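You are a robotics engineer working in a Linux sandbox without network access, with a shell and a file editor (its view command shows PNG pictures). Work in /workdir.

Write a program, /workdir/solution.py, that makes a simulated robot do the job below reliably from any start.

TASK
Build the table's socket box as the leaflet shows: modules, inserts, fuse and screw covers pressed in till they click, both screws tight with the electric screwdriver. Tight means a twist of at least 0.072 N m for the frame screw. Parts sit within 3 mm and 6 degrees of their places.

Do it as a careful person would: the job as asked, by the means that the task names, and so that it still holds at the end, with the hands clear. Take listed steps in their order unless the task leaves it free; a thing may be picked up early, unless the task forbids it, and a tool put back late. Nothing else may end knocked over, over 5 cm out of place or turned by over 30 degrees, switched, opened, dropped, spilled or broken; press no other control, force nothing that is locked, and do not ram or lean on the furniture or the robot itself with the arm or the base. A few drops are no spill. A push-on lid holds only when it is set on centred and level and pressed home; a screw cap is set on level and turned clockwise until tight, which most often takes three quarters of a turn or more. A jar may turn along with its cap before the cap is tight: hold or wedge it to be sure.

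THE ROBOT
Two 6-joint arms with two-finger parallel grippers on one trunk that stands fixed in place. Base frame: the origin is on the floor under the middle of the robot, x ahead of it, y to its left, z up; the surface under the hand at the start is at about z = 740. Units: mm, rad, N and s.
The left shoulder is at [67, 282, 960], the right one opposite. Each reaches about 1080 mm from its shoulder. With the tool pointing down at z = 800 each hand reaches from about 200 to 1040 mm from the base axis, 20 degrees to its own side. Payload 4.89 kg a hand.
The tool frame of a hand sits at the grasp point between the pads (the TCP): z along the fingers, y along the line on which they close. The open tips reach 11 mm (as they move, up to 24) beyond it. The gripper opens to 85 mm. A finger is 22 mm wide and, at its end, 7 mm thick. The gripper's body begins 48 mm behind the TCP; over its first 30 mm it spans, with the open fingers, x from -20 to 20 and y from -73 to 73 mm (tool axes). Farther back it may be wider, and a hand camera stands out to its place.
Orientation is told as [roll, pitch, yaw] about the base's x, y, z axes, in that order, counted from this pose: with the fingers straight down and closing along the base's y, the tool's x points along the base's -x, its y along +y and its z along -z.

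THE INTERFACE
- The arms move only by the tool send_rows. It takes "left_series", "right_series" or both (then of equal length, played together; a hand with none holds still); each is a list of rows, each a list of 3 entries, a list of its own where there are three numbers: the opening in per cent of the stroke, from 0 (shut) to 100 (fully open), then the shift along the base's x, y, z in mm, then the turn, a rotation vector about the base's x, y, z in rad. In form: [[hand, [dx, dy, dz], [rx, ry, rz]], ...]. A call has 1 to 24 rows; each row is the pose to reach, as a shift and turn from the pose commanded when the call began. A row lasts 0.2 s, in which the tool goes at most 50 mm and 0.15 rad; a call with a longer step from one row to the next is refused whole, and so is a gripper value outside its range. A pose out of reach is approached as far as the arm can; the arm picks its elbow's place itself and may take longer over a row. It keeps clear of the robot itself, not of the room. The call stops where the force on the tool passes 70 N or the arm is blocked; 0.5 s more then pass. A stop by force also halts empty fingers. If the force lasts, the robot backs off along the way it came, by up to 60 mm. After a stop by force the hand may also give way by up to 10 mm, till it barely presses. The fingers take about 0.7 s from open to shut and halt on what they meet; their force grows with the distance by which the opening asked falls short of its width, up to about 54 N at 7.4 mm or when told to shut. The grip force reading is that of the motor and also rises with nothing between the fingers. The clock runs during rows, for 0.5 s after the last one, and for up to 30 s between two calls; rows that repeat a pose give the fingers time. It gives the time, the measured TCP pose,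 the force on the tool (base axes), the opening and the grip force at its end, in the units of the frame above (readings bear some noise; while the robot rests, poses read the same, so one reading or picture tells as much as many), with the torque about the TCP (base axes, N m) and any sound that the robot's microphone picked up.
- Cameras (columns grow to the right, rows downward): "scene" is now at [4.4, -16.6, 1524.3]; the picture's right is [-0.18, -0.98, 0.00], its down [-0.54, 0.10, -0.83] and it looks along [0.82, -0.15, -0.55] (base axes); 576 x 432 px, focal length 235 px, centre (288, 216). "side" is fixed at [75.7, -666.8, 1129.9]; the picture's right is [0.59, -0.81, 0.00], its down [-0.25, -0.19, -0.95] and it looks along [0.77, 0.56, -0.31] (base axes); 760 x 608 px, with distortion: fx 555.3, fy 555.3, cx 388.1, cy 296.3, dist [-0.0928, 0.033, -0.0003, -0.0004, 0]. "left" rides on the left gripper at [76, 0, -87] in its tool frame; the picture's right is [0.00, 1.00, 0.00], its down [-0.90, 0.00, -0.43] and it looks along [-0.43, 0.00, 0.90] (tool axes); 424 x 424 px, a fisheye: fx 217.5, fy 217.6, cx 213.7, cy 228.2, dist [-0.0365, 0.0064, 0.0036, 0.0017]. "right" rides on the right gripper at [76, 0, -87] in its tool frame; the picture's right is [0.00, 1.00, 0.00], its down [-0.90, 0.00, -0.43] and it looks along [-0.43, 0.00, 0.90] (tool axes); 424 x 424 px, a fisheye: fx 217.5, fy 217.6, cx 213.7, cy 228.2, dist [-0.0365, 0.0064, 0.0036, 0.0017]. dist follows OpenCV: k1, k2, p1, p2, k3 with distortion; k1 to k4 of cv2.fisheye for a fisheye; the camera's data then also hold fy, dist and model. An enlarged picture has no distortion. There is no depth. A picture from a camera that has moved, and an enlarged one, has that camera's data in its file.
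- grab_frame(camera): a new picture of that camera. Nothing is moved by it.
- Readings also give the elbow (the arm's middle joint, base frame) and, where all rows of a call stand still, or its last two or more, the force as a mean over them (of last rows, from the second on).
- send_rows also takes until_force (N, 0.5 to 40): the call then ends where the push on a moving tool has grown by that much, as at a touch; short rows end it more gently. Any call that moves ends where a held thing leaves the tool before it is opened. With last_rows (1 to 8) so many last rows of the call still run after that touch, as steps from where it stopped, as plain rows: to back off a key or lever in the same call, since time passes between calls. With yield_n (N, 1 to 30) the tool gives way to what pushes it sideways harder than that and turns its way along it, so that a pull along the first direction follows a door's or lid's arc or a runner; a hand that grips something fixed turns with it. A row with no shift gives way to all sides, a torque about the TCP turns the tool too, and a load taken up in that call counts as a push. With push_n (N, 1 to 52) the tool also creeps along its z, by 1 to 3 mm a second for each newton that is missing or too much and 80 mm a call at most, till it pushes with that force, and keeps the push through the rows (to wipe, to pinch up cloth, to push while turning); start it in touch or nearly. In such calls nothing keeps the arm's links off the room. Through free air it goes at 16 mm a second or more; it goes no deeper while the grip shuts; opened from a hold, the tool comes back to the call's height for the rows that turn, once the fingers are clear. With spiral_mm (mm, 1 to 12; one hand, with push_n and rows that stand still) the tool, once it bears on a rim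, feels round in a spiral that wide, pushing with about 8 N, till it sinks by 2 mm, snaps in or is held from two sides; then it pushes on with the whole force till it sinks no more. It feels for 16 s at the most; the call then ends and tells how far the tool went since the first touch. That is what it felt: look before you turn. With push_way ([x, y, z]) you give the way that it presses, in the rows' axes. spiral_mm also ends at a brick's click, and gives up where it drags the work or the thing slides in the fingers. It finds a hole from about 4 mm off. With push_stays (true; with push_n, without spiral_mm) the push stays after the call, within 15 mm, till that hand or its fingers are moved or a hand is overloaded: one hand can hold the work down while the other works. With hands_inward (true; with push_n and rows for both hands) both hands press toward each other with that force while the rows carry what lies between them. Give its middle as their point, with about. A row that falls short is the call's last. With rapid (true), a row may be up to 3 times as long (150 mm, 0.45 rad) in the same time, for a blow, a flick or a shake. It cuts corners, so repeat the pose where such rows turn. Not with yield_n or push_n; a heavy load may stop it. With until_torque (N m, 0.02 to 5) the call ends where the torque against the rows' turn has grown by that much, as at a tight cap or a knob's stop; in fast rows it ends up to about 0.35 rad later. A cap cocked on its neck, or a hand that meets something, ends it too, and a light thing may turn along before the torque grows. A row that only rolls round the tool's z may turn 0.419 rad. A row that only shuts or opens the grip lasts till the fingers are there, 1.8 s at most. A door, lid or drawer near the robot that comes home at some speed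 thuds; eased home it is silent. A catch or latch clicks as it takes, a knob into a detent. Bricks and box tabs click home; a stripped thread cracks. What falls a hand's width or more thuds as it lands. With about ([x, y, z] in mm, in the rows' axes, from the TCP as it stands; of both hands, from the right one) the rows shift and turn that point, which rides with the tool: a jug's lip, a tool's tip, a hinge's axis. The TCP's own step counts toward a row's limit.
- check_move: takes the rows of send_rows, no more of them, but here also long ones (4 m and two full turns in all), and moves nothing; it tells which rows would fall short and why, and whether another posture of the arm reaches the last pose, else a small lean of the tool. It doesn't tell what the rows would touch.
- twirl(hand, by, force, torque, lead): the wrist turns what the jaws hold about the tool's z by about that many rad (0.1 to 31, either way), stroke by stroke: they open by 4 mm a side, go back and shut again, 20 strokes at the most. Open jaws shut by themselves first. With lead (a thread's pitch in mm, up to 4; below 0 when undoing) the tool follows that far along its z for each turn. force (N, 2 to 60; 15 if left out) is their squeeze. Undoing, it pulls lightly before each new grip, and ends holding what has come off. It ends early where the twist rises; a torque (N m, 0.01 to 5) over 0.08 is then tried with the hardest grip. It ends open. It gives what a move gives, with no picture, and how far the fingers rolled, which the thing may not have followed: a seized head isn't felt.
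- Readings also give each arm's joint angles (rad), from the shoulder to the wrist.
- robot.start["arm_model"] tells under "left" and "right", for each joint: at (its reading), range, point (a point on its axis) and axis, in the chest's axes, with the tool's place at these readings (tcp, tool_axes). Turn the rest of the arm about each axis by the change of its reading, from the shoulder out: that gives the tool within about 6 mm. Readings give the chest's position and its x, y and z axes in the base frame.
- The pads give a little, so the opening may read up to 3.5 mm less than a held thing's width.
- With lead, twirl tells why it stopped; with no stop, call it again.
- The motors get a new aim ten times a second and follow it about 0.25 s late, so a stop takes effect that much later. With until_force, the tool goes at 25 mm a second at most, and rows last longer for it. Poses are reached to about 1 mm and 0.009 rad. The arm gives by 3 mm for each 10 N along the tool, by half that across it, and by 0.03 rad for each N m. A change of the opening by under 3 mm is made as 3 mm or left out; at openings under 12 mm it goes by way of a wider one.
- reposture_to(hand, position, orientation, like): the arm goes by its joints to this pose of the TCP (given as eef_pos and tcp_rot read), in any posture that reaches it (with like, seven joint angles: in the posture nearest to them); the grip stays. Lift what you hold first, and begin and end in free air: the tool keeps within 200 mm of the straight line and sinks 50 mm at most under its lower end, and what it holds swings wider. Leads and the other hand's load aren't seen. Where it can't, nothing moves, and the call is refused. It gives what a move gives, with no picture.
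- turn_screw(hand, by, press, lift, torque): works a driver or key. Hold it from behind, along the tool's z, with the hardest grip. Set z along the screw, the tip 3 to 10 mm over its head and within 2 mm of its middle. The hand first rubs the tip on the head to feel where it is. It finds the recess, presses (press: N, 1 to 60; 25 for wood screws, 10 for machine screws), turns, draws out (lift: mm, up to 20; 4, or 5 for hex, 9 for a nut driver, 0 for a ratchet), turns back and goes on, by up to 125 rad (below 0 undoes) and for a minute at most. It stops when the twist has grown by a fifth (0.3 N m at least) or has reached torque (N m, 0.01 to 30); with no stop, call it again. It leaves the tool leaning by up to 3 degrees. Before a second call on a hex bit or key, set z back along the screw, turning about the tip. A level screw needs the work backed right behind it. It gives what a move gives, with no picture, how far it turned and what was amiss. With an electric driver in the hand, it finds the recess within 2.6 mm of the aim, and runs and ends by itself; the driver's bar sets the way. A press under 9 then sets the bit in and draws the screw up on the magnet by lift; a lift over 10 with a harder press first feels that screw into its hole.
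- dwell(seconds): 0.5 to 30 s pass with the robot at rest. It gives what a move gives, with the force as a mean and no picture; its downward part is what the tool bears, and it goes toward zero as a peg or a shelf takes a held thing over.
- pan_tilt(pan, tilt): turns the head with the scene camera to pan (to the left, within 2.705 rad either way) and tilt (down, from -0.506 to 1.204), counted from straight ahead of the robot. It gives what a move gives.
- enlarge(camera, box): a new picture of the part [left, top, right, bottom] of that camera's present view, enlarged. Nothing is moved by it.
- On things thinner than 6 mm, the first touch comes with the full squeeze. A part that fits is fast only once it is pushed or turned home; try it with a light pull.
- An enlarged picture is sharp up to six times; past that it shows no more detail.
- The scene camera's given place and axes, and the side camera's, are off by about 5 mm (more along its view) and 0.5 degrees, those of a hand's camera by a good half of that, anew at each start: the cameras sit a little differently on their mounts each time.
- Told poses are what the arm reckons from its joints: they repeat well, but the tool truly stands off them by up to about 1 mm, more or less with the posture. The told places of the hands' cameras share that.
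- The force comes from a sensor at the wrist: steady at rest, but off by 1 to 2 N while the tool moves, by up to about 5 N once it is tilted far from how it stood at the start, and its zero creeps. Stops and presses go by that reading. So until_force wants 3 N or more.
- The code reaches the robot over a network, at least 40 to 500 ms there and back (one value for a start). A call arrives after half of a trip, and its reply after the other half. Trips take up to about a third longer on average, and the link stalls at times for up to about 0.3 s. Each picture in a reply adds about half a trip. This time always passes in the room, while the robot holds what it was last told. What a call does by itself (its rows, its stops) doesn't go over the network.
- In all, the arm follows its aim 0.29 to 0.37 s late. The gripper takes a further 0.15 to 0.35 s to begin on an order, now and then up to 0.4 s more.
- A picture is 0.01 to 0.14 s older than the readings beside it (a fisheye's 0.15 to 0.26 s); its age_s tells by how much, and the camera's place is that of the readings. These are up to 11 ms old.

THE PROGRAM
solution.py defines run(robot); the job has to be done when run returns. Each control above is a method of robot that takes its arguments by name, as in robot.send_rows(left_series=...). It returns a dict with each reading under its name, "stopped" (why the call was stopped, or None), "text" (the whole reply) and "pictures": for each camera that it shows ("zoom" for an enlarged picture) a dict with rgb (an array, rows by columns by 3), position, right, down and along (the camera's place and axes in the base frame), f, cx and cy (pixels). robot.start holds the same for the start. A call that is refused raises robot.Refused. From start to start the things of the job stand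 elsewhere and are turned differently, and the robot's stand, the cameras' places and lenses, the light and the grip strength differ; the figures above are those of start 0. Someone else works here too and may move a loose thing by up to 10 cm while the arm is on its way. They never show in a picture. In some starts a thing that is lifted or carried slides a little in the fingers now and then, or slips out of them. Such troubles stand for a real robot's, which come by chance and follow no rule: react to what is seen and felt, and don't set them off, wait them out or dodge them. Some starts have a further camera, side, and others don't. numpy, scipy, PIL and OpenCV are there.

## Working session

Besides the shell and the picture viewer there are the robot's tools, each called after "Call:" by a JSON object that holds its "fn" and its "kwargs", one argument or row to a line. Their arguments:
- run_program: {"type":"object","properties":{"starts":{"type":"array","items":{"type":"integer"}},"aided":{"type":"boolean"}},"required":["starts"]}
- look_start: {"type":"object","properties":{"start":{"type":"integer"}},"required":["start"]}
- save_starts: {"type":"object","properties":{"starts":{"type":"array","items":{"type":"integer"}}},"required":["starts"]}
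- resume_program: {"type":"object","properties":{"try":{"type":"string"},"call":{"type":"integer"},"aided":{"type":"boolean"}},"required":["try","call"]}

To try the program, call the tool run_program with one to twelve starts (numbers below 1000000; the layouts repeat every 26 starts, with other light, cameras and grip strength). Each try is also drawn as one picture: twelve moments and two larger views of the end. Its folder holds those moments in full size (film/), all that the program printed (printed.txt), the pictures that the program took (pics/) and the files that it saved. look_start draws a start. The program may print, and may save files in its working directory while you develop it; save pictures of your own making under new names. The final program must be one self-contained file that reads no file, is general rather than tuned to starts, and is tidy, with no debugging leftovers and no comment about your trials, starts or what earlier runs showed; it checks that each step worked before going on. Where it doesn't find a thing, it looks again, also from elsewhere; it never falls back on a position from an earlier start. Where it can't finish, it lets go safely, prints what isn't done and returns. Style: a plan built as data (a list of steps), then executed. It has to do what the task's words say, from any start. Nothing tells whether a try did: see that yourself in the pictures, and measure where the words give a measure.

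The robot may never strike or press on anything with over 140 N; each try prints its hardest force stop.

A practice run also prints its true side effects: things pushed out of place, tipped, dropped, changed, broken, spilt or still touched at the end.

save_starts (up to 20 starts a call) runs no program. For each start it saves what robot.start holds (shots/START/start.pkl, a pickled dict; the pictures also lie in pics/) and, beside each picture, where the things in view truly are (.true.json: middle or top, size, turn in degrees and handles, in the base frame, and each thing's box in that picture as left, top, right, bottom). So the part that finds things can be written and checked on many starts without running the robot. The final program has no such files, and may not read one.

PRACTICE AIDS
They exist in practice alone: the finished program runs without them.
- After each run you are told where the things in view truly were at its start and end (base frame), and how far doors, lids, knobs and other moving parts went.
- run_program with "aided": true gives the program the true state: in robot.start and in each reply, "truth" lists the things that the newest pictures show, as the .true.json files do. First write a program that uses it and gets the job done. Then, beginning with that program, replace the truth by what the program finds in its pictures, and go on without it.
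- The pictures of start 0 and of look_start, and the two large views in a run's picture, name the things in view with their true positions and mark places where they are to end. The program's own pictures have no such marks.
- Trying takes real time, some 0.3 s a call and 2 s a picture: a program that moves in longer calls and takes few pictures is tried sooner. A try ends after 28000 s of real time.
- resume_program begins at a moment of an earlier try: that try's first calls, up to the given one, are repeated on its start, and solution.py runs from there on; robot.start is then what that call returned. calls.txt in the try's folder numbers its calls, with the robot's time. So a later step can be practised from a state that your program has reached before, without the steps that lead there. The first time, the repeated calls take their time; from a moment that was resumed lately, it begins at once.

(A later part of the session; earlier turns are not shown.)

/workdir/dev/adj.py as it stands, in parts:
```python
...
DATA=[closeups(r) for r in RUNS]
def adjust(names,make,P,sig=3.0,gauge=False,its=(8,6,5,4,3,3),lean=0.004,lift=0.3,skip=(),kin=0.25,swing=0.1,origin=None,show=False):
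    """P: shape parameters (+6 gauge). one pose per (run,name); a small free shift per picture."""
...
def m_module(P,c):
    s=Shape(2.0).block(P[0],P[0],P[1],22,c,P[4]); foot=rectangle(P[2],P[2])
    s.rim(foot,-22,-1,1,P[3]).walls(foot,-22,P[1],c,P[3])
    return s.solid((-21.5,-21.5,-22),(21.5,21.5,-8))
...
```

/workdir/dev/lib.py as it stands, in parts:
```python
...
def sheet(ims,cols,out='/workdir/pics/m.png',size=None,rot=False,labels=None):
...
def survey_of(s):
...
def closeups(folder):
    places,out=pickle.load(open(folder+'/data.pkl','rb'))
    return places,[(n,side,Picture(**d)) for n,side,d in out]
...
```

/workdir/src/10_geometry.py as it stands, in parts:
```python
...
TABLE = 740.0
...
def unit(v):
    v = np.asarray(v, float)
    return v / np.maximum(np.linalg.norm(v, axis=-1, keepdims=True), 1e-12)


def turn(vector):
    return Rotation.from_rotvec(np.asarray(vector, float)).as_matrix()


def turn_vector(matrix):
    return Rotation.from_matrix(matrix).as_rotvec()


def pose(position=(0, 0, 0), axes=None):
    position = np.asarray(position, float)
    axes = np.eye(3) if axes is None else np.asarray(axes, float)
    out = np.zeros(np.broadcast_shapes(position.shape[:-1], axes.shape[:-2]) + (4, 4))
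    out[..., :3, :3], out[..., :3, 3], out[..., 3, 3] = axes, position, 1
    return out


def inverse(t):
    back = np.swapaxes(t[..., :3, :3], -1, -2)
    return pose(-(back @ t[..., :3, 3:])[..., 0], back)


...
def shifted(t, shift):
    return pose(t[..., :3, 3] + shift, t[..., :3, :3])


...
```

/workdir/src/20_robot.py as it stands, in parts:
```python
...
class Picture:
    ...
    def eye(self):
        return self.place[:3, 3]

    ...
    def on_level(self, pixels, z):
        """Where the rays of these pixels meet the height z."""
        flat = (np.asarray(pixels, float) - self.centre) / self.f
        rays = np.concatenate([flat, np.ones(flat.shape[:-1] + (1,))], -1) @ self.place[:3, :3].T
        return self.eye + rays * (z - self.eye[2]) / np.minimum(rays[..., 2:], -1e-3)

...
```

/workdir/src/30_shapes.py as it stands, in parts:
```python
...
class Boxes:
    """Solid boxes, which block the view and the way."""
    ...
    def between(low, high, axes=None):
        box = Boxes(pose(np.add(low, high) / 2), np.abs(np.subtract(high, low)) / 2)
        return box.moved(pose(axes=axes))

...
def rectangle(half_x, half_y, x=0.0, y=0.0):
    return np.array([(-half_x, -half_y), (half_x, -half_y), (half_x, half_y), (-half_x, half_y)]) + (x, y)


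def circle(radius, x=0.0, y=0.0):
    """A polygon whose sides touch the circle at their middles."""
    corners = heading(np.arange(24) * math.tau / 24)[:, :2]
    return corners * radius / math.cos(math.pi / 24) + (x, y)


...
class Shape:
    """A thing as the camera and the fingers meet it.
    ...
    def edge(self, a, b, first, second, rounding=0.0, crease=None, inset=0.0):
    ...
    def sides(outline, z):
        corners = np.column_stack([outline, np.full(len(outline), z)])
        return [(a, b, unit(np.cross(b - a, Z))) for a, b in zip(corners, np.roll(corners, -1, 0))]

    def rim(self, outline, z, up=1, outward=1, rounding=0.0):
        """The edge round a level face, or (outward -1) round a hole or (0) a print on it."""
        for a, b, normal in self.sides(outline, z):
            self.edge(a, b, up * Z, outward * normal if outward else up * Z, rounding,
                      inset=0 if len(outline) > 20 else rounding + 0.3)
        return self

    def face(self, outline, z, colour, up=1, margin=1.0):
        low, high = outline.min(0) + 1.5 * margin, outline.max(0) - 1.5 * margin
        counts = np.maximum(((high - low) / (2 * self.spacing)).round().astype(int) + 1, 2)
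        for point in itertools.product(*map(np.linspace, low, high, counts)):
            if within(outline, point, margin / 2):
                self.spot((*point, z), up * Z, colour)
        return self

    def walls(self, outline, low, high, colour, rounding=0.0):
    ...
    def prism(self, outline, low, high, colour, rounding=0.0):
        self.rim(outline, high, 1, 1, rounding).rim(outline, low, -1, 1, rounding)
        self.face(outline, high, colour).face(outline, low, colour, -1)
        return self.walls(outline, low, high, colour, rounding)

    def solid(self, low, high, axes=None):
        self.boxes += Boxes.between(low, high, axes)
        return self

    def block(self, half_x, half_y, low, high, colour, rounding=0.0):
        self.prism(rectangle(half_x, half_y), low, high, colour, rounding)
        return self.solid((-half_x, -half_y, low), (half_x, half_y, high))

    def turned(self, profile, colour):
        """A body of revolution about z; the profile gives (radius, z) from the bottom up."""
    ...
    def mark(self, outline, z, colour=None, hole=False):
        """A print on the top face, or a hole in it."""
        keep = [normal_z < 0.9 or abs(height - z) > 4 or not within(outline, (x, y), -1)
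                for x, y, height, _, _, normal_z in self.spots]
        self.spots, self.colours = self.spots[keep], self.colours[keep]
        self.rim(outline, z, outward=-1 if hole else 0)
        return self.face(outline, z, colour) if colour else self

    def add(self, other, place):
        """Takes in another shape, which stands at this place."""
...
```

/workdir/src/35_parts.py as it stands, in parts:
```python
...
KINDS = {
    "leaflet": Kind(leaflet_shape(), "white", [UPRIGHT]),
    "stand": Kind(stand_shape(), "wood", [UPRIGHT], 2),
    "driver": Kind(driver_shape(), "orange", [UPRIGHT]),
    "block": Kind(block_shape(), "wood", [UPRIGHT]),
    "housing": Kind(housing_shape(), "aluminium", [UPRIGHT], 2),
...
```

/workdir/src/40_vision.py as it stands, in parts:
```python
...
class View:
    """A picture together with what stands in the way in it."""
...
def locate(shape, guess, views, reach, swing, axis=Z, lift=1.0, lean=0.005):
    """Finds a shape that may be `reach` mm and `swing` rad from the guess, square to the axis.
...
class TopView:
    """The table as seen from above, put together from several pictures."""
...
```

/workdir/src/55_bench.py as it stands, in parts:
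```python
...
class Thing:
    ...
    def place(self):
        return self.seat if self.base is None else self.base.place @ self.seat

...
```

```bash
cd /workdir && cat dev/adj.py dev/t11.py | head -150; cat dev/t10.py
```

```text
exec(open('/workdir/dev/lib.py').read())
RUNS=['runs/014_start1','runs/014_start6','runs/014_start14']
DATA=[closeups(r) for r in RUNS]
def adjust(names,make,P,sig=3.0,gauge=False,its=(8,6,5,4,3,3),lean=0.004,lift=0.3,skip=(),kin=0.25,swing=0.1,origin=None,show=False):
    """P: shape parameters (+6 gauge). one pose per (run,name); a small free shift per picture."""
    P=np.array(P,float); P0=P.copy(); n=len(P); G=np.zeros(6); groups=[]
    def views_for(pics,places,name,G):
        out=[]
        for p in pics:
            q=Picture(p.rgb,p.tool@twisted(inverse(p.tool)@p.place,G,np.zeros(3)),p.f,p.centre,p.tool,p.opening,p.table,p.cache)
            out.append(View(q,others_of(places,name,*(['stand'] if name=='driver' else []))))
        return out
    for ri,(places,O) in enumerate(DATA):
        for name in names:
            if (ri,name) in skip: continue
            pics=[p for nm,side,p in O if nm==name or (name=='stand' and nm=='driver')]
            if not pics: continue
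            V=views_for(pics,places,name,G); g0=places[name] if origin is None else places[name]@pose(origin)
            g,sc=locate(make(P,name),g0,V,5,swing,lift=0.3)
            groups.append([pics,places,name,g,g.copy(),[np.zeros(3) for _ in pics]]); groups[-1][4][2,3]=g0[2,3]
    for reach in its:
        m=n+6; A=np.diag([1/sig**2]*n+[0.1 if gauge else 1e8]*3+[1e5 if gauge else 1e14]*3); b=-A@np.concatenate([P-P0,G]); store=[]; rms=[]
        for grp in groups:
            pics,places,name,g,g0,sh=grp; k=len(pics); shape=make(P,name); shapes=[make(P+1e-4*e,name) for e in np.eye(n)]
            V=views_for(pics,places,name,G); rows=[];res=[]
            for j,v in enumerate(V):
                gj=shifted(g,sh[j]); pts,ac,w=v.outline(shape,gj)
                if len(pts)<6: continue
                px=v.picture.project(pts); off,cl=v.edge_offsets(px,ac,reach)
                W=np.sqrt(w*cl/(1+(off/reach*1.5)**2)**2*min(1,100/len(pts)))/0.5
                sl=np.stack([((v.picture.project(pts+0.01*e)-px)*ac).sum(1)/0.01 for e in (X,Y,Z)],1)
                J=np.zeros((len(pts),m+6+3*k))
                for i,s2 in enumerate(shapes):
                    p2=v.outline(s2,gj)[0]
                    if len(p2)==len(pts): J[:,i]=((p2-pts)*sl).sum(1)/1e-4
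                T=v.picture.tool; lt=apply(inverse(T),pts); slt=sl@T[:3,:3]
                J[:,n:n+3]=-slt; J[:,n+3:m]=-np.cross(lt,slt)
                J[:,m:m+3]=sl; J[:,m+3:m+6]=np.cross(pts-g[:3,3],sl); J[:,m+6+3*j:m+9+3*j]=sl
                rows.append(J*W[:,None]); res.append(off*W); rms.append(np.sqrt(np.average(off**2,weights=W**2+1e-9)))
            J=np.vstack(rows); r=np.concatenate(res); H=J.T@J; h=J.T@r
            pr=firmness(Z,5,0.2,lift,lean); H[m:m+6,m:m+6]+=pr; h[m:m+6]+=pr@np.concatenate([(g0-g)[:3,3],turn_vector(g0[:3,:3]@g[:3,:3].T)])
            H[m+6:,m+6:]+=np.eye(3*k)/kin**2; h[m+6:]-=np.concatenate(sh)/kin**2
            Hi=np.linalg.inv(H[m:,m:]); A+=H[:m,:m]-H[:m,m:]@Hi@H[m:,:m]; b+=h[:m]-H[:m,m:]@Hi@h[m:]; store.append((Hi,H[m:,:m],h[m:]))
        d=np.linalg.solve(A,b); P+=d[:n]; G+=d[n:]
        for grp,(Hi,C,h) in zip(groups,store):
            e=Hi@(h-C@d); grp[3]=twisted(grp[3],e[:6],grp[3][:3,3]); grp[5]=[s+e[6+3*j:9+3*j] for j,s in enumerate(grp[5])]
    sd=np.sqrt(np.diag(np.linalg.inv(A)))
    print(names,'P',P,'+-',sd[:n],'rms',np.mean(rms).round(2),'dz',np.array([(g[3]-g[4])[2,3] for g in groups]),'kin',np.concatenate([g[5] for g in groups]).std(0))
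    if gauge: print('  gauge',G[:3],G[3:]*1000,'+-',sd[n:n+3],sd[n+3:]*1000)
    if show:
        ims=[]
        for pics,places,name,g,g0,sh in groups: ims+=[draw(v,make(P,name),shifted(g,s),gamma=0.8) for v,s in zip(views_for(pics,places,name,G),sh)]
        return ims,groups
    return P,groups
def m_block(P,name=None):
    s=Shape(3.0).block(P[0],P[1],-7.5,P[2],"wood")
    for x,r in ((P[3],P[6]),(P[4],P[6]),(P[5],P[7])): s.mark(circle(r,x),P[2],hole=True)
    return s
def m_module(P,c):
    s=Shape(2.0).block(P[0],P[0],P[1],22,c,P[4]); foot=rectangle(P[2],P[2])
    s.rim(foot,-22,-1,1,P[3]).walls(foot,-22,P[1],c,P[3])
    return s.solid((-21.5,-21.5,-22),(21.5,21.5,-8))
def m_carrier(P,name):
    s=m_module(P,name.split()[0])
    for x in (-P[5],P[5]): s.mark(rectangle(P[6],P[7],x),22,"hole",hole=True)
    return s
exec(open('/workdir/dev/adj.py').read())
adjust(['block'],m_block,[58,18,7.5,-42,0,42,2.8,6.5],gauge=True,its=(14,10,8,6,4,3,3),lift=2)
adjust(['beige carrier'],m_carrier,[22.5,-8,21.5,2,0.2,10.5,7.9,8.9],gauge=True,lift=2)
exec(open('/workdir/dev/lib.py').read())
places,O=closeups('runs/014_start6'); ims=[];lab=[]
seen={}
for n,side,p in O:
    seen[n]=seen.get(n,0)+1
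    if n in sys.argv[1].split(',') and seen[n]<=3:
        k=kind_of(n); v=View(p,others_of(places,n))
        P,sc=locate(k.shape,places[n],[v],6,math.pi if n[:4] in('scre','fuse') else 0.1)
        ims.append(draw(v,k.shape,P,gamma=0.8)); lab.append(f'{n} {sc:.2f} {(P-places[n])[:3,3]}')
sheet(ims,4,rot=True,size=470,labels=lab)
```

View /workdir/start0/pics/000_scene.png

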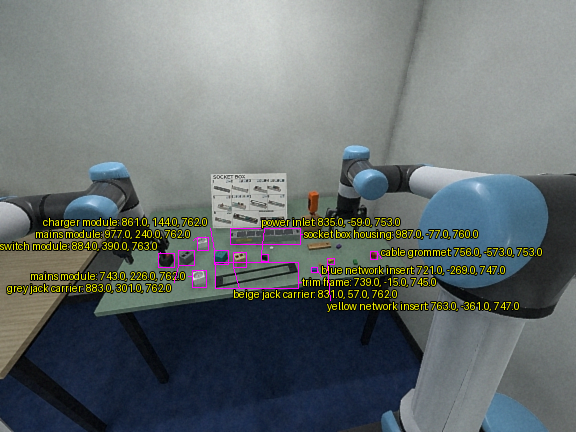

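```bash
cd /workdir && cat > dev/t12.py <<'EOF'
exec(open('/workdir/dev/lib.py').read())
places,O=closeups('runs/014_start'+sys.argv[2]); ims=[];lab=[]
for n,side,p in O:
    if n in sys.argv[1].split(','):
        ims.append((255*(p.rgb/255.)**0.75).astype('u1')); lab.append(n)
print(len(ims), ims[0].shape)
sheet(ims,int(sys.argv[3]),rot=True,size=int(sys.argv[4]),labels=lab)
EOF
python3 dev/t12.py driver,stand 6 3 520
```

```text
3 (424, 424, 3)
```

View /workdir/pics/m.png

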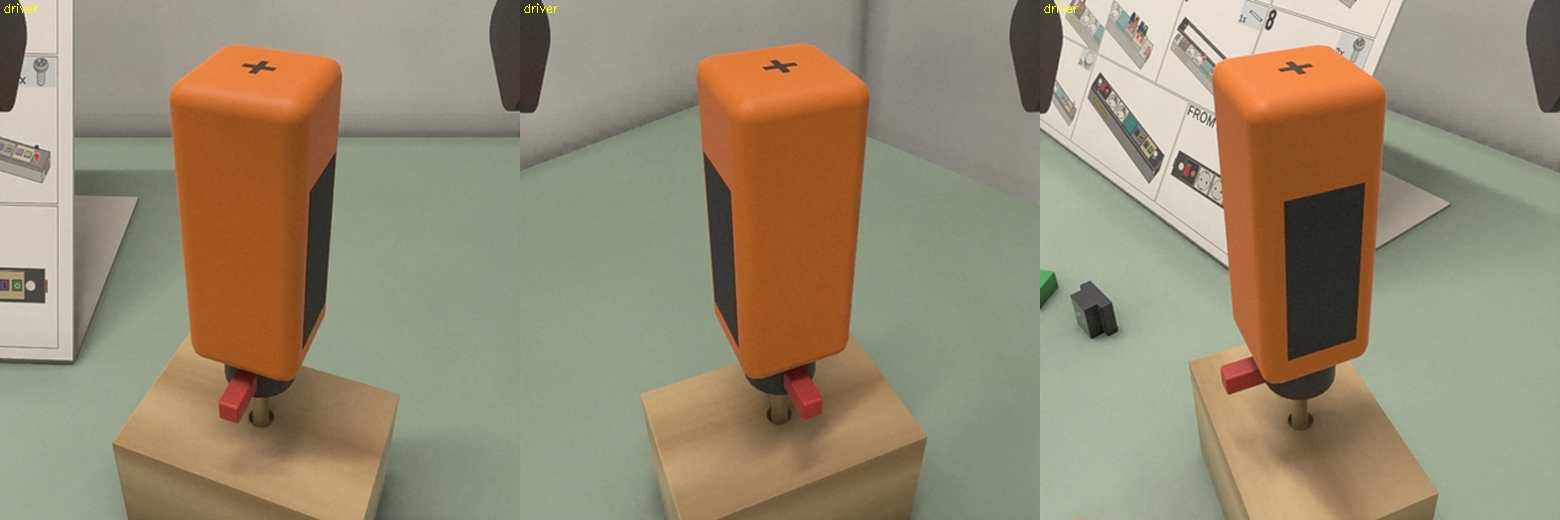

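```bash
cd /workdir && python3 dev/t12.py "fuse,blue insert,purple insert,cover 1,screw 1,inlet" 6 6 270 && cp pics/m.png pics/m1.png && python3 dev/t12.py "housing,frame,switch,mains 1" 6 5 320
```

```text
18 (424, 424, 3)
19 (424, 424, 3)
```

View /workdir/pics/m1.png

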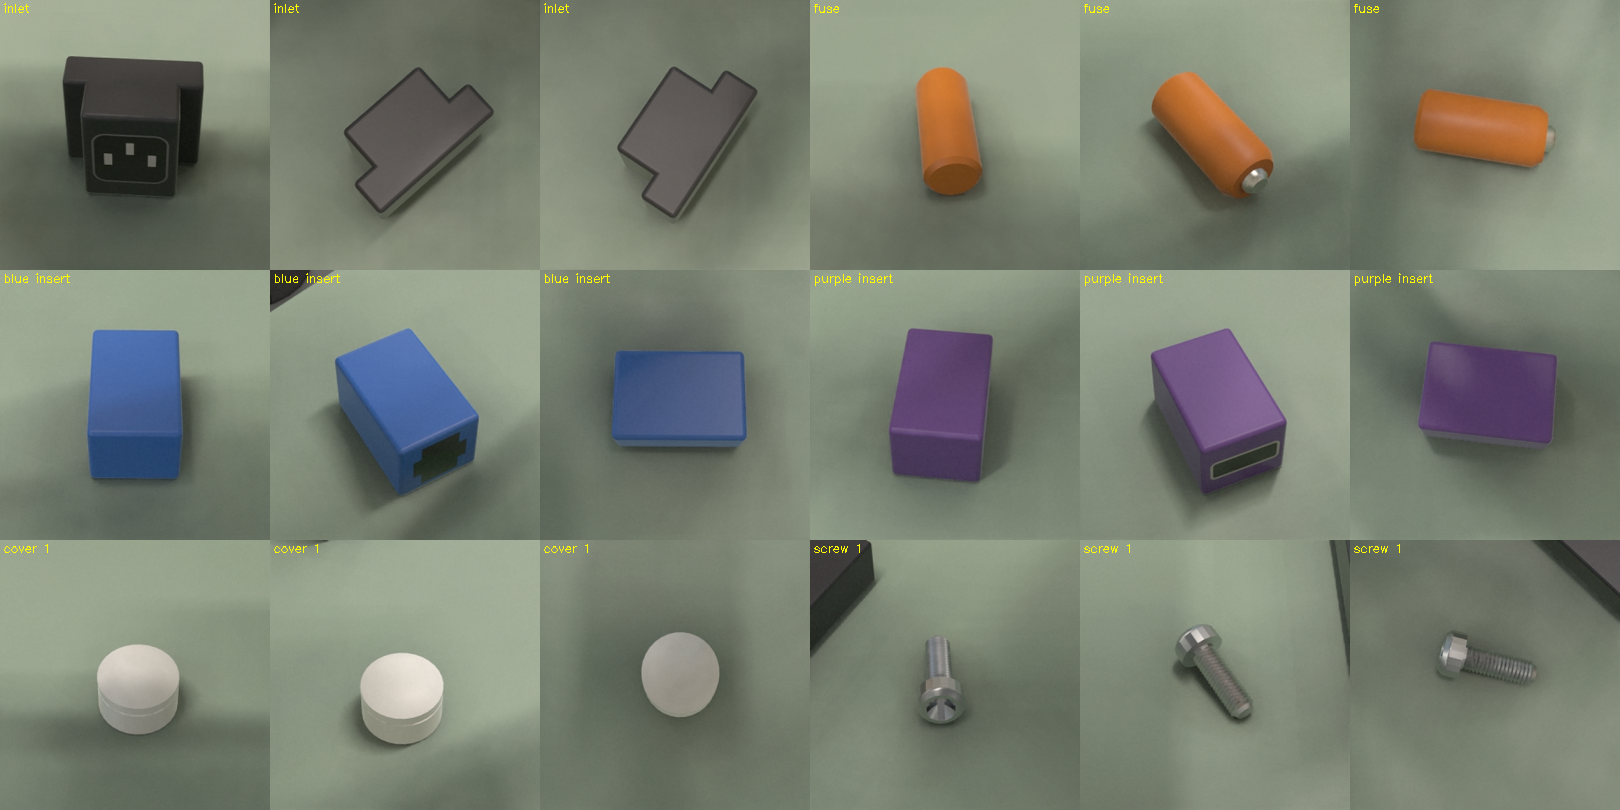

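View /workdir/pics/m.png

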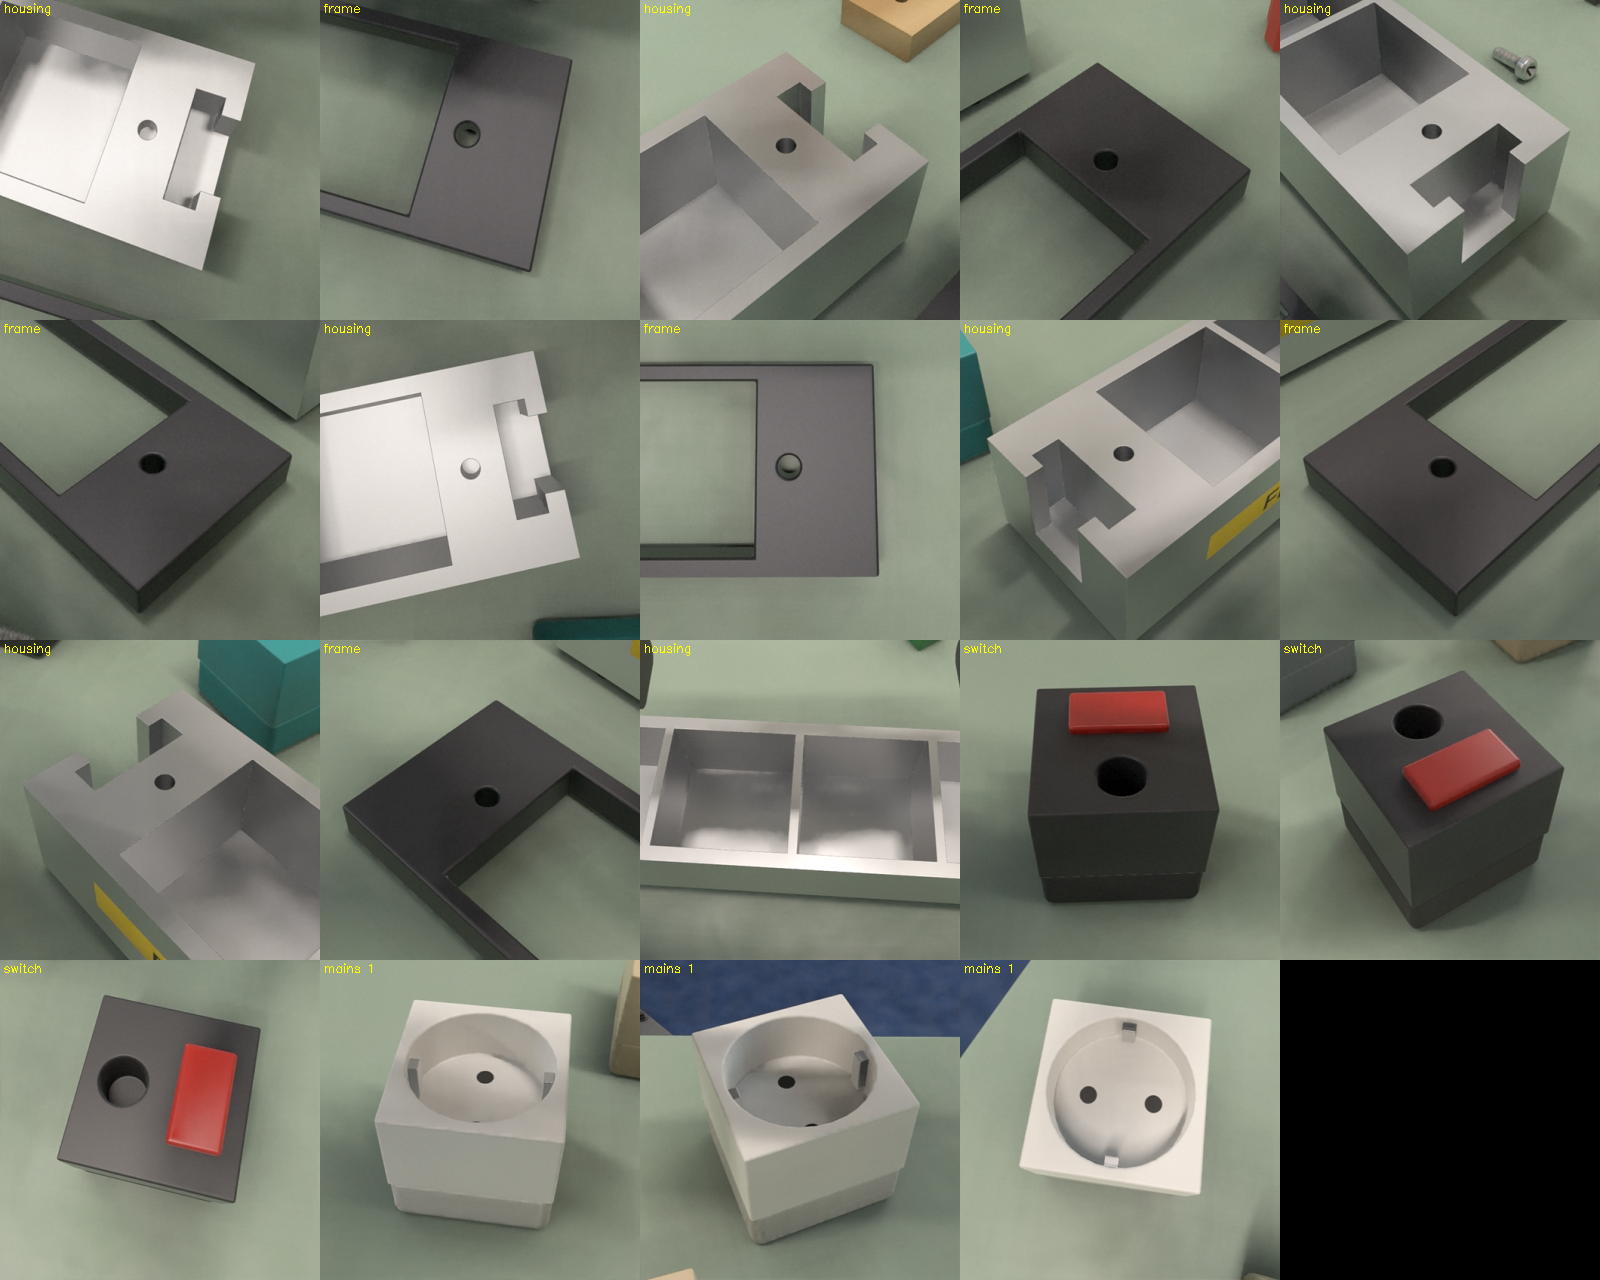

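```bash
cd /workdir && cat >> dev/adj.py <<'EOF'
def m_housing(P,name=None):
    L,W,top,xa,xb,ya,yb,pitch,bx,by,sx,sr=P
    end=np.array([(L,-W),(L,-yb),(xb,-yb),(xb,-ya),(xa,-ya),(xa,ya),(xb,ya),(xb,yb),(L,yb),(L,W)])
    outline=np.vstack([end,-end]); s=Shape(1.5).solid((-179,-28,-20),(179,28,top))
    for a,b,n in s.sides(outline,top): s.edge(a,b,Z,n,inset=0.3)
    s.walls(rectangle(L,W),-20,top,None).face(outline,top,"aluminium")
    for a,b,n in s.sides(rectangle(L,W),-20): s.edge(a,b,-Z,n,inset=0.3)
    for x in pitch*(np.arange(6)-2.5): s.rim(rectangle(bx,by,x),top,outward=-1)
    for x in (-sx,sx): s.rim(circle(sr,x),top,outward=-1)
    return s
def m_frame(P,name=None):
    L,W,top,wx,wy,sx,sr,r=P
    s=Shape(1.5).prism(rectangle(L,W),-5.5,top,"black",r); w=rectangle(wx,wy)
    s.mark(w,top,hole=True).rim(w,-5.5,-1,-1)
    for g in (-1,1):
        s.rim(circle(sr,g*sx),top,outward=-1); s.solid((-179,g*23.3,-5.5),(179,g*28,top)); s.solid((g*146.5,-28,-5.5),(g*179,28,top))
    return s
def m_switch(P,name=None):
    s=m_module(P,'black'); s.mark(circle(P[6],P[5]),22,hole=True)
    return s.add(Shape(2.0).block(P[8],P[9],21.5,P[10],'red',P[11]),pose([P[7],0,0]))
def m_tee(P,name=None):
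    a,b,c,w,v,h,r=P
    half=np.array([(-a,-w),(b,-w),(b,-v),(a,-v)])
    s=Shape(1.2).prism(np.vstack([half,half[::-1]*(1,-1)]),-13,h,'black',r)
    return s.solid((-a,-w,-13),(b,w,h)).solid((b,-v,-13),(a,v,h))
def m_insert(P,name):
    return Shape(1.2).block(P[0],P[1],-P[2],P[2],name.split()[0],P[3])
def m_fuse(P,name=None):
    r,top,c1,z0,c0,r0,fr,fz=P
    body=[(fr,z0),(r0,z0),(r,z0+c0),(r,top-c1),(r-c1,top),(0,top)]
    return Shape(1.2).turned(body,"orange").turned([(0,fz),(fr-1,fz),(fr,fz+1),(fr,z0)],"steel")
def m_cover(P,name=None):
    r,z1,top,r2,z2=P
    return Shape(0.8).turned([(0,-5),(r2,-5),(r2,z2-0.01),(r,z2),(r,z1),(0.6*r,z1+0.7*(top-z1)),(0,top)],"white")
def m_screw(P,name=None):
    r,hr,hz,top,tip,c=P
    return Shape(0.8).turned([(0,tip),(r-0.8,tip),(r,tip+1),(r,hz),(hr,hz),(hr,top-c),(hr-c,top),(0,top)],"steel")
def m_stand(P,name=None):
    s=Shape(3.0).block(P[0],P[1],-32.5,P[2],"wood",0.3)
    return s.mark(circle(P[5],P[3],P[4]),P[2],hole=True)
EOF
cat > dev/t11.py <<'EOF'
exec(open('/workdir/dev/adj.py').read())
adjust(['housing'],m_housing,[179,28,20,164.7,173.6,15.4,10.4,49,22.9,22.9,155.5,2.8],lift=0.6,swing=0.02)
adjust(['frame'],m_frame,[179,28,5.5,146.3,23.3,155.5,3.2,0.6],lift=0.6,swing=0.02)
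adjust(['switch'],m_switch,[22.5,-8,21.5,2,0.2,11,6.4,-10.5,7,13,25,0.8],lift=0.6)
adjust(['inlet'],m_tee,[8.5,-0.5,0,15,10,13,0.8],lift=0.6)
adjust(['blue insert','purple insert'],m_insert,[7.5,8.5,13,0.8],lift=0.6)
adjust(['cover 1'],m_cover,[7.7,3,5,7.4,0],lift=0.6,swing=0)
EOF
time python3 dev/t11.py
```

```text
['housing'] P [179.26  28.11  18.16 164.77 173.69  15.49  10.46  49.09  22.99  23.02 155.23   2.71] +- [0.06 0.01 0.05 0.06 0.06 0.01 0.02 0.02 0.01 0.01 0.06 0.01] rms 0.33 dz [1.46 1.36 1.81] kin [0.54 0.98 0.32]
['frame'] P [178.93  27.79   6.07 146.54  23.36 155.44   3.28  -0.35] +- [0.06 0.03 0.03 0.06 0.02 0.06 0.01 0.05] rms 0.62 dz [-0.61 -0.47 -1.25] kin [0.59 0.94 0.78]
['switch'] P [ 22.73  -6.17  22.34   1.12   0.42  11.18   6.59 -10.26   7.14  13.19  25.14   0.82] +- [0.02 0.06 0.03 0.12 0.06 0.02 0.02 0.02 0.02 0.03 0.04 0.1 ] rms 0.52 dz [-2.21 -2.41 -2.61] kin [0.49 0.77 0.39]
['inlet'] P [ 8.53 -0.43  0.   15.15 10.15 13.09  1.39] +- [0.02 0.02 3.   0.03 0.02 0.09 0.09] rms 0.49 dz [-0.04 -0.18 -0.4 ] kin [0.5  0.25 0.3 ]
['blue insert', 'purple insert'] P [ 7.39  8.52 13.    0.93] +- [0.02 0.01 0.01 0.04] rms 0.41 dz [-0.94 -0.14 -1.28 -1.42  0.59  0.24] kin [0.33 0.31 0.43]
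['cover 1'] P [ 7.73  3.5   5.    7.6  -1.7 ] +- [0.01 0.06 3.   0.01 0.06] rms 0.82 dz [-0.08  0.49  0.29] kin [0.21 0.42 0.18]
real	1m5.233s
user	1m7.974s
sys	0m2.040s
```

```bash
cd /workdir && cat >> dev/adj.py <<'EOF'
def m_driver(P,name=None):
    hx,hy,lo,hi,r,nr,nz,by,bz0,bz1,bw,sr,sz=P
    s=Shape(3.0).block(hx,hy,lo,hi,"orange",r)
    s.turned([(0,sz),(sr,sz),(sr,nz),(nr-2,nz),(nr,nz+2),(nr,lo),(0,lo)],'black')
    return s.add(Shape(1.5).block(bw,10,bz0,bz1,'red',0.6),pose([0,by+10,0]))
EOF
cat > dev/t11.py <<'EOF'
exec(open('/workdir/dev/adj.py').read())
a,_=adjust(['fuse'],m_fuse,[6,14,1,-12,2,4.2,2.5,-14],lift=0.6,swing=math.pi,show=True)
b,_=adjust(['screw 1'],m_screw,[2.4,4.25,6,10,-10,1],lift=0.6,swing=math.pi,show=True,lean=0.03)
sheet(a[:6]+b[:9],5,size=320,rot=True)
for places,O in DATA:
    print(places['stand'][:3,3],places['stand'][:2,0])
EOF
time python3 dev/t11.py
```

```text
['fuse'] P [  6.03  14.19   1.05 -11.92   1.84   4.78   2.67 -14.02] +- [0.01 1.49 0.02 1.48 0.05 0.03 0.02 1.48] rms 0.57 dz [ 0.37 -0.35 -0.05] kin [0.28 0.22 0.22]
['screw 1'] P [  2.39   4.49   4.14   7.84 -11.37   1.  ] +- [0.01 0.01 1.26 1.26 1.27 0.03] rms 0.73 dz [-0.12 -1.   -0.64] kin [0.33 0.18 0.28]
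[ 931.17 -193.02  773.52] [ 0.26 -0.96]
[ 921.06 -247.7   772.52] [-0.29 -0.96]
[ 949.01 -287.48  772.24] [-0.47 -0.88]
real	0m12.760s
user	0m12.325s
sys	0m0.545s
```

View /workdir/pics/m.png

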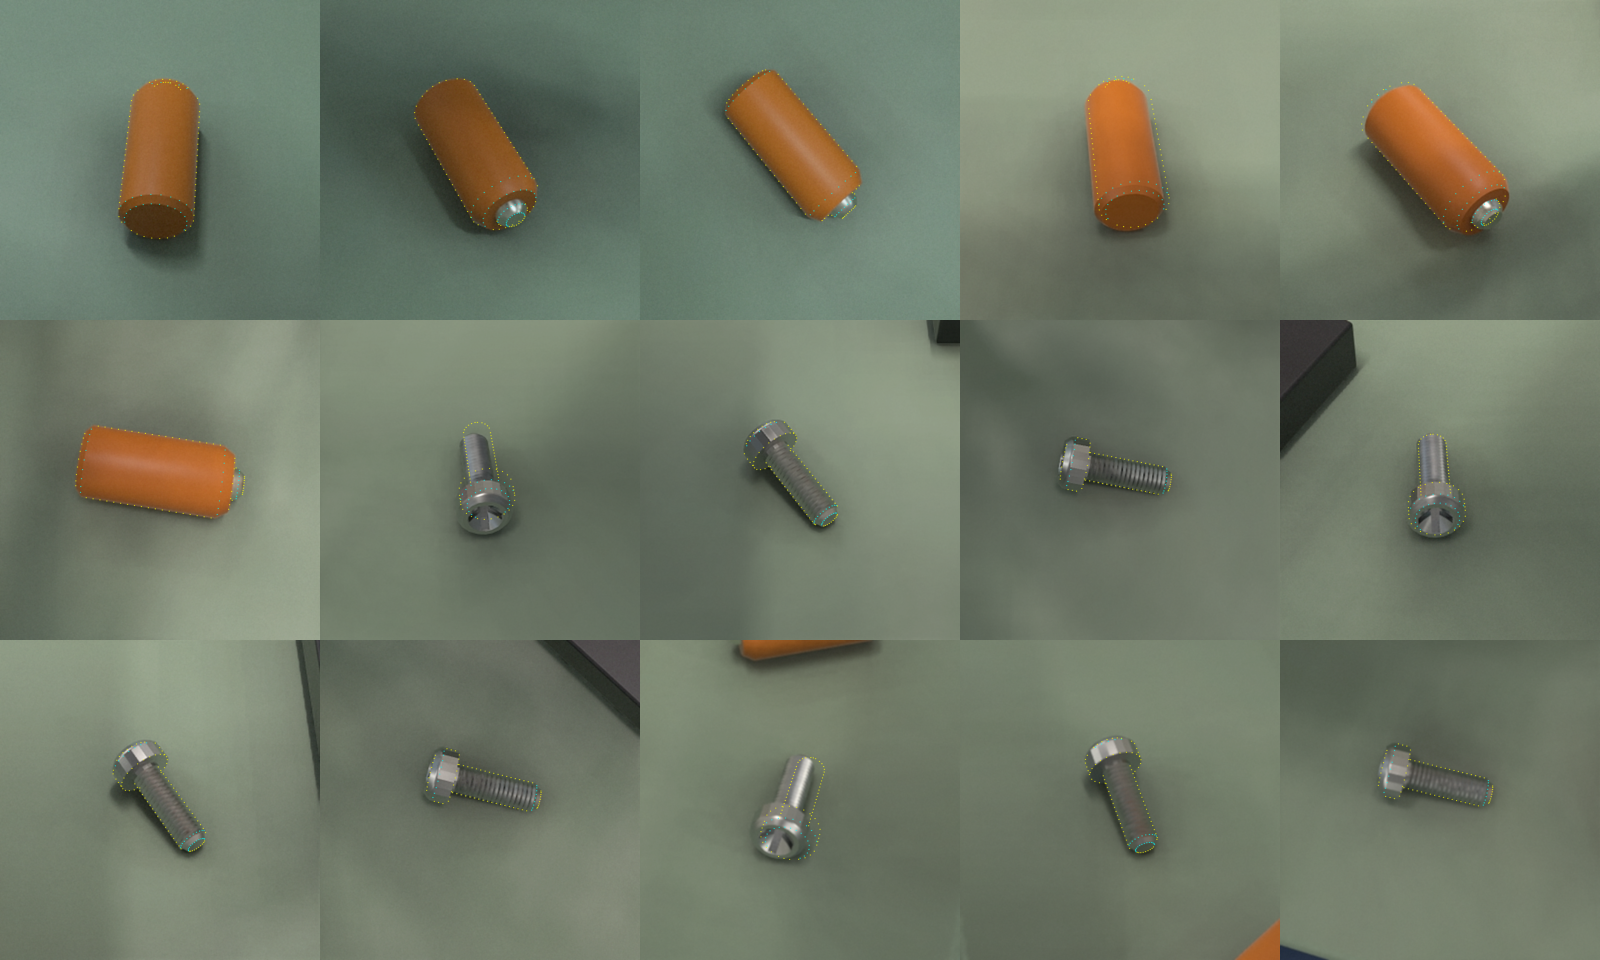

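```bash
cd /workdir && cat > dev/t13.py <<'EOF'
exec(open('/workdir/dev/lib.py').read())
places,O=closeups('runs/014_start6'); D=[p for n,s,p in O if n=='driver']
def px(u,v): return 423-(np.array([u,v])+.5)*424/520+.5
def tri(*obs):
    A=np.zeros((3,3));b=np.zeros(3)
    for k,uv in obs:
        p=D[k]; d=unit(p.place[:3,:3]@np.append((px(*uv)-p.centre)/p.f,1)); M=np.eye(3)-np.outer(d,d); A+=M; b+=M@p.eye
    return np.linalg.solve(A,b)
hole=tri((0,(261,416)),(1,(259,416)),(2,(260,421))); print('hole',hole)
print('plus',tri((0,(258,68)),(1,(259,67)),(2,(254,69))))
print('bar',tri((0,(230,412)),(1,(290,407)),(2,(183,380)))-hole)
for k,uv in ((0,(113,441)),(0,(399,394)),(1,(121,395)),(1,(406,438)),(2,(149,362)),(2,(397,494))):
    q=D[k].on_level(px(*uv),hole[2]); print(k,q-hole,(q-hole)@places['stand'][:3,:3])
print(places['stand'])
EOF
python3 dev/t13.py
```

```text
hole [ 921.88 -248.47  807.76]
plus [ 920.39 -247.74  964.56]
bar [-28.86  11.59  39.31]
0 [-11.81  61.29   0.  ] [-55.32 -28.92   0.04]
0 [ 12.9  -61.93   0.  ] [55.62 30.14 -0.03]
1 [51.47 35.75  0.  ] [-49.02  39.04   0.07]
1 [-52.03 -35.05   0.  ] [ 48.52 -39.77  -0.07]
2 [-12.86  61.32   0.  ] [-55.05 -29.93   0.03]
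2 [ 12.17 -61.81   0.  ] [55.71 29.41 -0.04]
[[  -0.29    0.96    0.    921.06]
 [  -0.96   -0.29    0.   -247.7 ]
 [   0.     -0.      1.    772.52]
 [   0.      0.      0.      1.  ]]
```

```bash
cd /workdir && cat > dev/t11.py <<'EOF'
exec(open('/workdir/dev/adj.py').read())
for places,O in DATA:
    V=[View(p) for n,s,p in O if n in('driver','stand')]
    P,sc=locate(m_stand([52.5,34,34.5,0,0,5]),shifted(places['stand'],[0,0,772.5-places['stand'][2,3]]),V,8,1.5)
    if P[1,0]>0: P=P@pose(axes=turn(math.pi*Z))
    places['stand']=P; places['driver']=P@pose([0,0,0]); print(P[:3,3],P[:2,0],sc)
KINDS['driver'].shape.boxes=Boxes.between((-20,-20,75),(20,20,192))+Boxes.between((-14,-14,55),(14,14,75))
a,g=adjust(['stand'],m_stand,[52.5,34,34.5,0,0,5],lift=0.3,show=True)
b,g2=adjust(['driver'],m_driver,[20,20,78,192,5,14,58,-32,68,76,3.5,3,35],lift=0.01,show=True,its=(14,12,10,8,6,4,3,3))
for u,v in zip(g,g2): print(inverse(u[3])@v[3][:,3],turn_vector((inverse(u[3])@v[3])[:3,:3]),u[3][2,3],v[3][2,3])
sheet(a[:3]+b[:9],4,size=400,rot=True)
EOF
time python3 dev/t11.py
```

```text
[ 935.02 -194.54  774.77] [ 0.27 -0.96] 0.6938004006868461
[ 920.66 -248.09  773.8 ] [-0.37 -0.93] 0.6702046732874496
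[ 950.69 -287.08  775.64] [-0.53 -0.85] 0.6001147579253138
['stand'] P [52.39 35.05 35.31  0.01 -0.11  5.29] +- [0.04 0.04 0.21 0.06 0.06 0.05] rms 0.22 dz [-0.12 -0.08 -0.67] kin [0.33 0.22 0.27]
['driver'] P [ 20.81  20.82  82.63 190.56   5.72  14.49  62.86 -30.97  68.89  77.26   3.94   5.17  34.55] +- [0.06 0.06 0.18 0.12 0.22 0.07 0.21 0.06 0.18 0.18 0.03 0.05 0.23] rms 0.31 dz [ 0.  0. -0.] kin [0.35 0.14 0.41]
[-0.01  0.24  0.13  1.  ] [0.01 0.   0.  ] 774.640440586433 774.7656786190306
[-0.13  0.14  0.08  1.  ] [ 0.01 -0.   -0.  ] 773.7178619318198 773.7986629305209
[-0.08  0.19  0.66  1.  ] [ 0.01 -0.    0.  ] 774.9762096367608 775.6399061628364
real	0m12.924s
user	0m15.181s
sys	0m0.349s
```

View /workdir/pics/m.png

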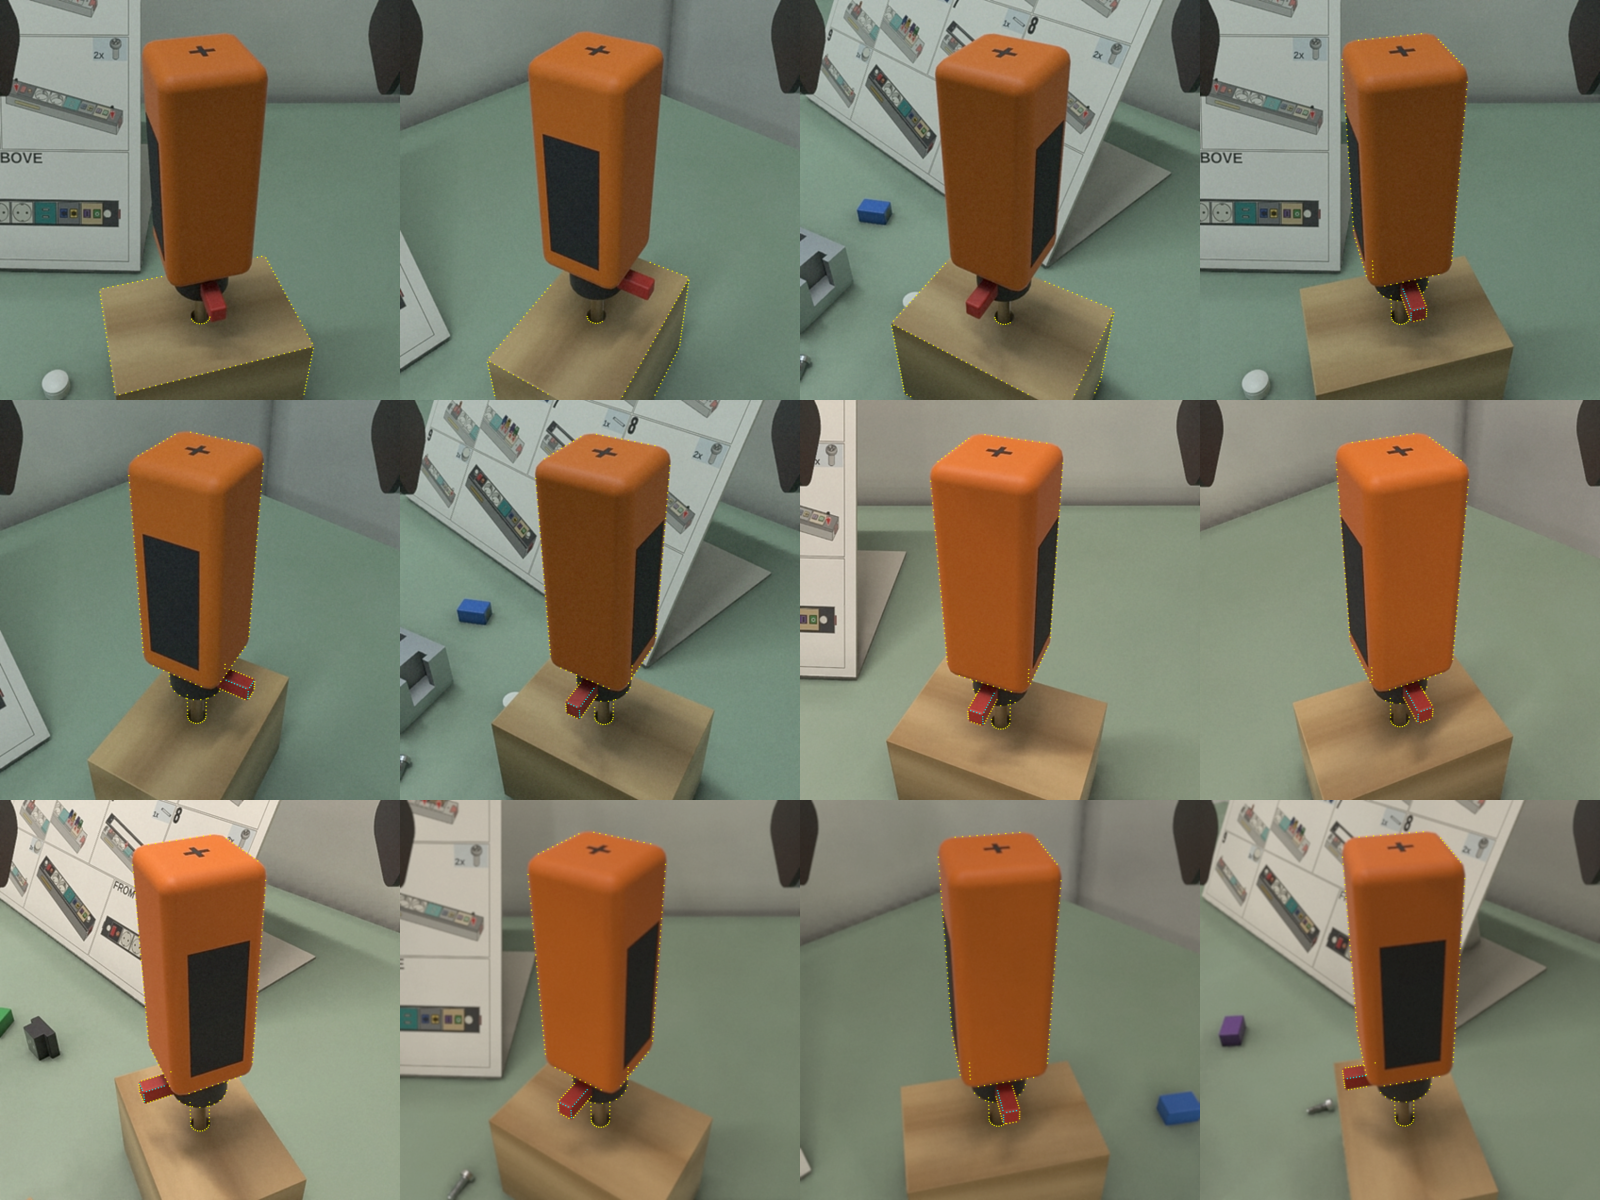

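```bash
cd /workdir && ls shots | tr '\n' ' '; cat dev/lay.py | head -40; cat > dev/t14.py <<'EOF'
exec(open('/workdir/dev/lib.py').read())
ims=[]
for s in (0,1,3,6,9,10,14,15,16):
    S=survey_of(s); T=TopView(S,Boxes())
    to_base=np.array([[0,2,480],[2,0,-760],[0,0,TABLE+5]]); acc=np.zeros((380,760,4),np.float32)
    for p,c in zip(S,T.clear):
        lens=np.array([[p.f,0,p.centre[0]],[0,p.f,p.centre[1]],Z]); warp=lens@p.place[:3,:3].T@(to_base-np.outer(p.eye,Z))
        w=c*np.outer(np.hanning(424),np.hanning(424))**3
        acc+=cv2.warpPerspective(np.float32(np.dstack([p.rgb*w[...,None],w])),warp,(760,380),flags=cv2.INTER_LINEAR|cv2.WARP_INVERSE_MAP)
    im=(acc[...,:3]/np.maximum(acc[...,3:],1e-9)).astype('u1')
    for x in (600,700,800,900,1000): im[(x-480)//2,::6]=(255,255,0)
    for y in (-400,-200,0,200,400): im[::6,(y+760)//2]=(255,255,0)
    for sg in (-1,1): cv2.circle(im,((sg*420+760)//2,(60-480)//2),915//2,(255,0,0),1)
    ims.append(im[20:340,40:720]); print(s,480+2*np.flatnonzero(T.on_table.any(1))[0])
sheet(ims,3,rot=True,size=660,labels=(0,1,3,6,9,10,14,15,16))
EOF
python3 dev/t14.py
```

```text
0 1 10 11 12 13 14 15 16 17 18 19 2 3 4 5 6 7 8 9 import pickle,json,glob,numpy as np
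for s in range(20):
    T={}
    for f in glob.glob(f'shots/{s}/pics/*.true.json'):
        for t in json.load(open(f))['things']:
            T[(t['name'],tuple(t['centre']))]=t
    d=pickle.load(open(f'shots/{s}/start.pkl','rb'))
    print('start',s,list(d['pictures']),d['left_eef_pos'],d['right_eef_pos'],d['chest position'],d['head pan, tilt'], d['chest axes'][0])
    print('   ',' | '.join(f"{t['name'].split()[0]} {t['centre'][0]:.0f},{t['centre'][1]:.0f},{t['foot_top_z'][0]:.0f} y{t['yaw']:.0f}"+(f" t{t['tilt']}" if t['tilt'] else '') for t in T.values()))
0 660
1 610
3 610
6 610
9 610
10 610
14 610
15 610
16 610
```

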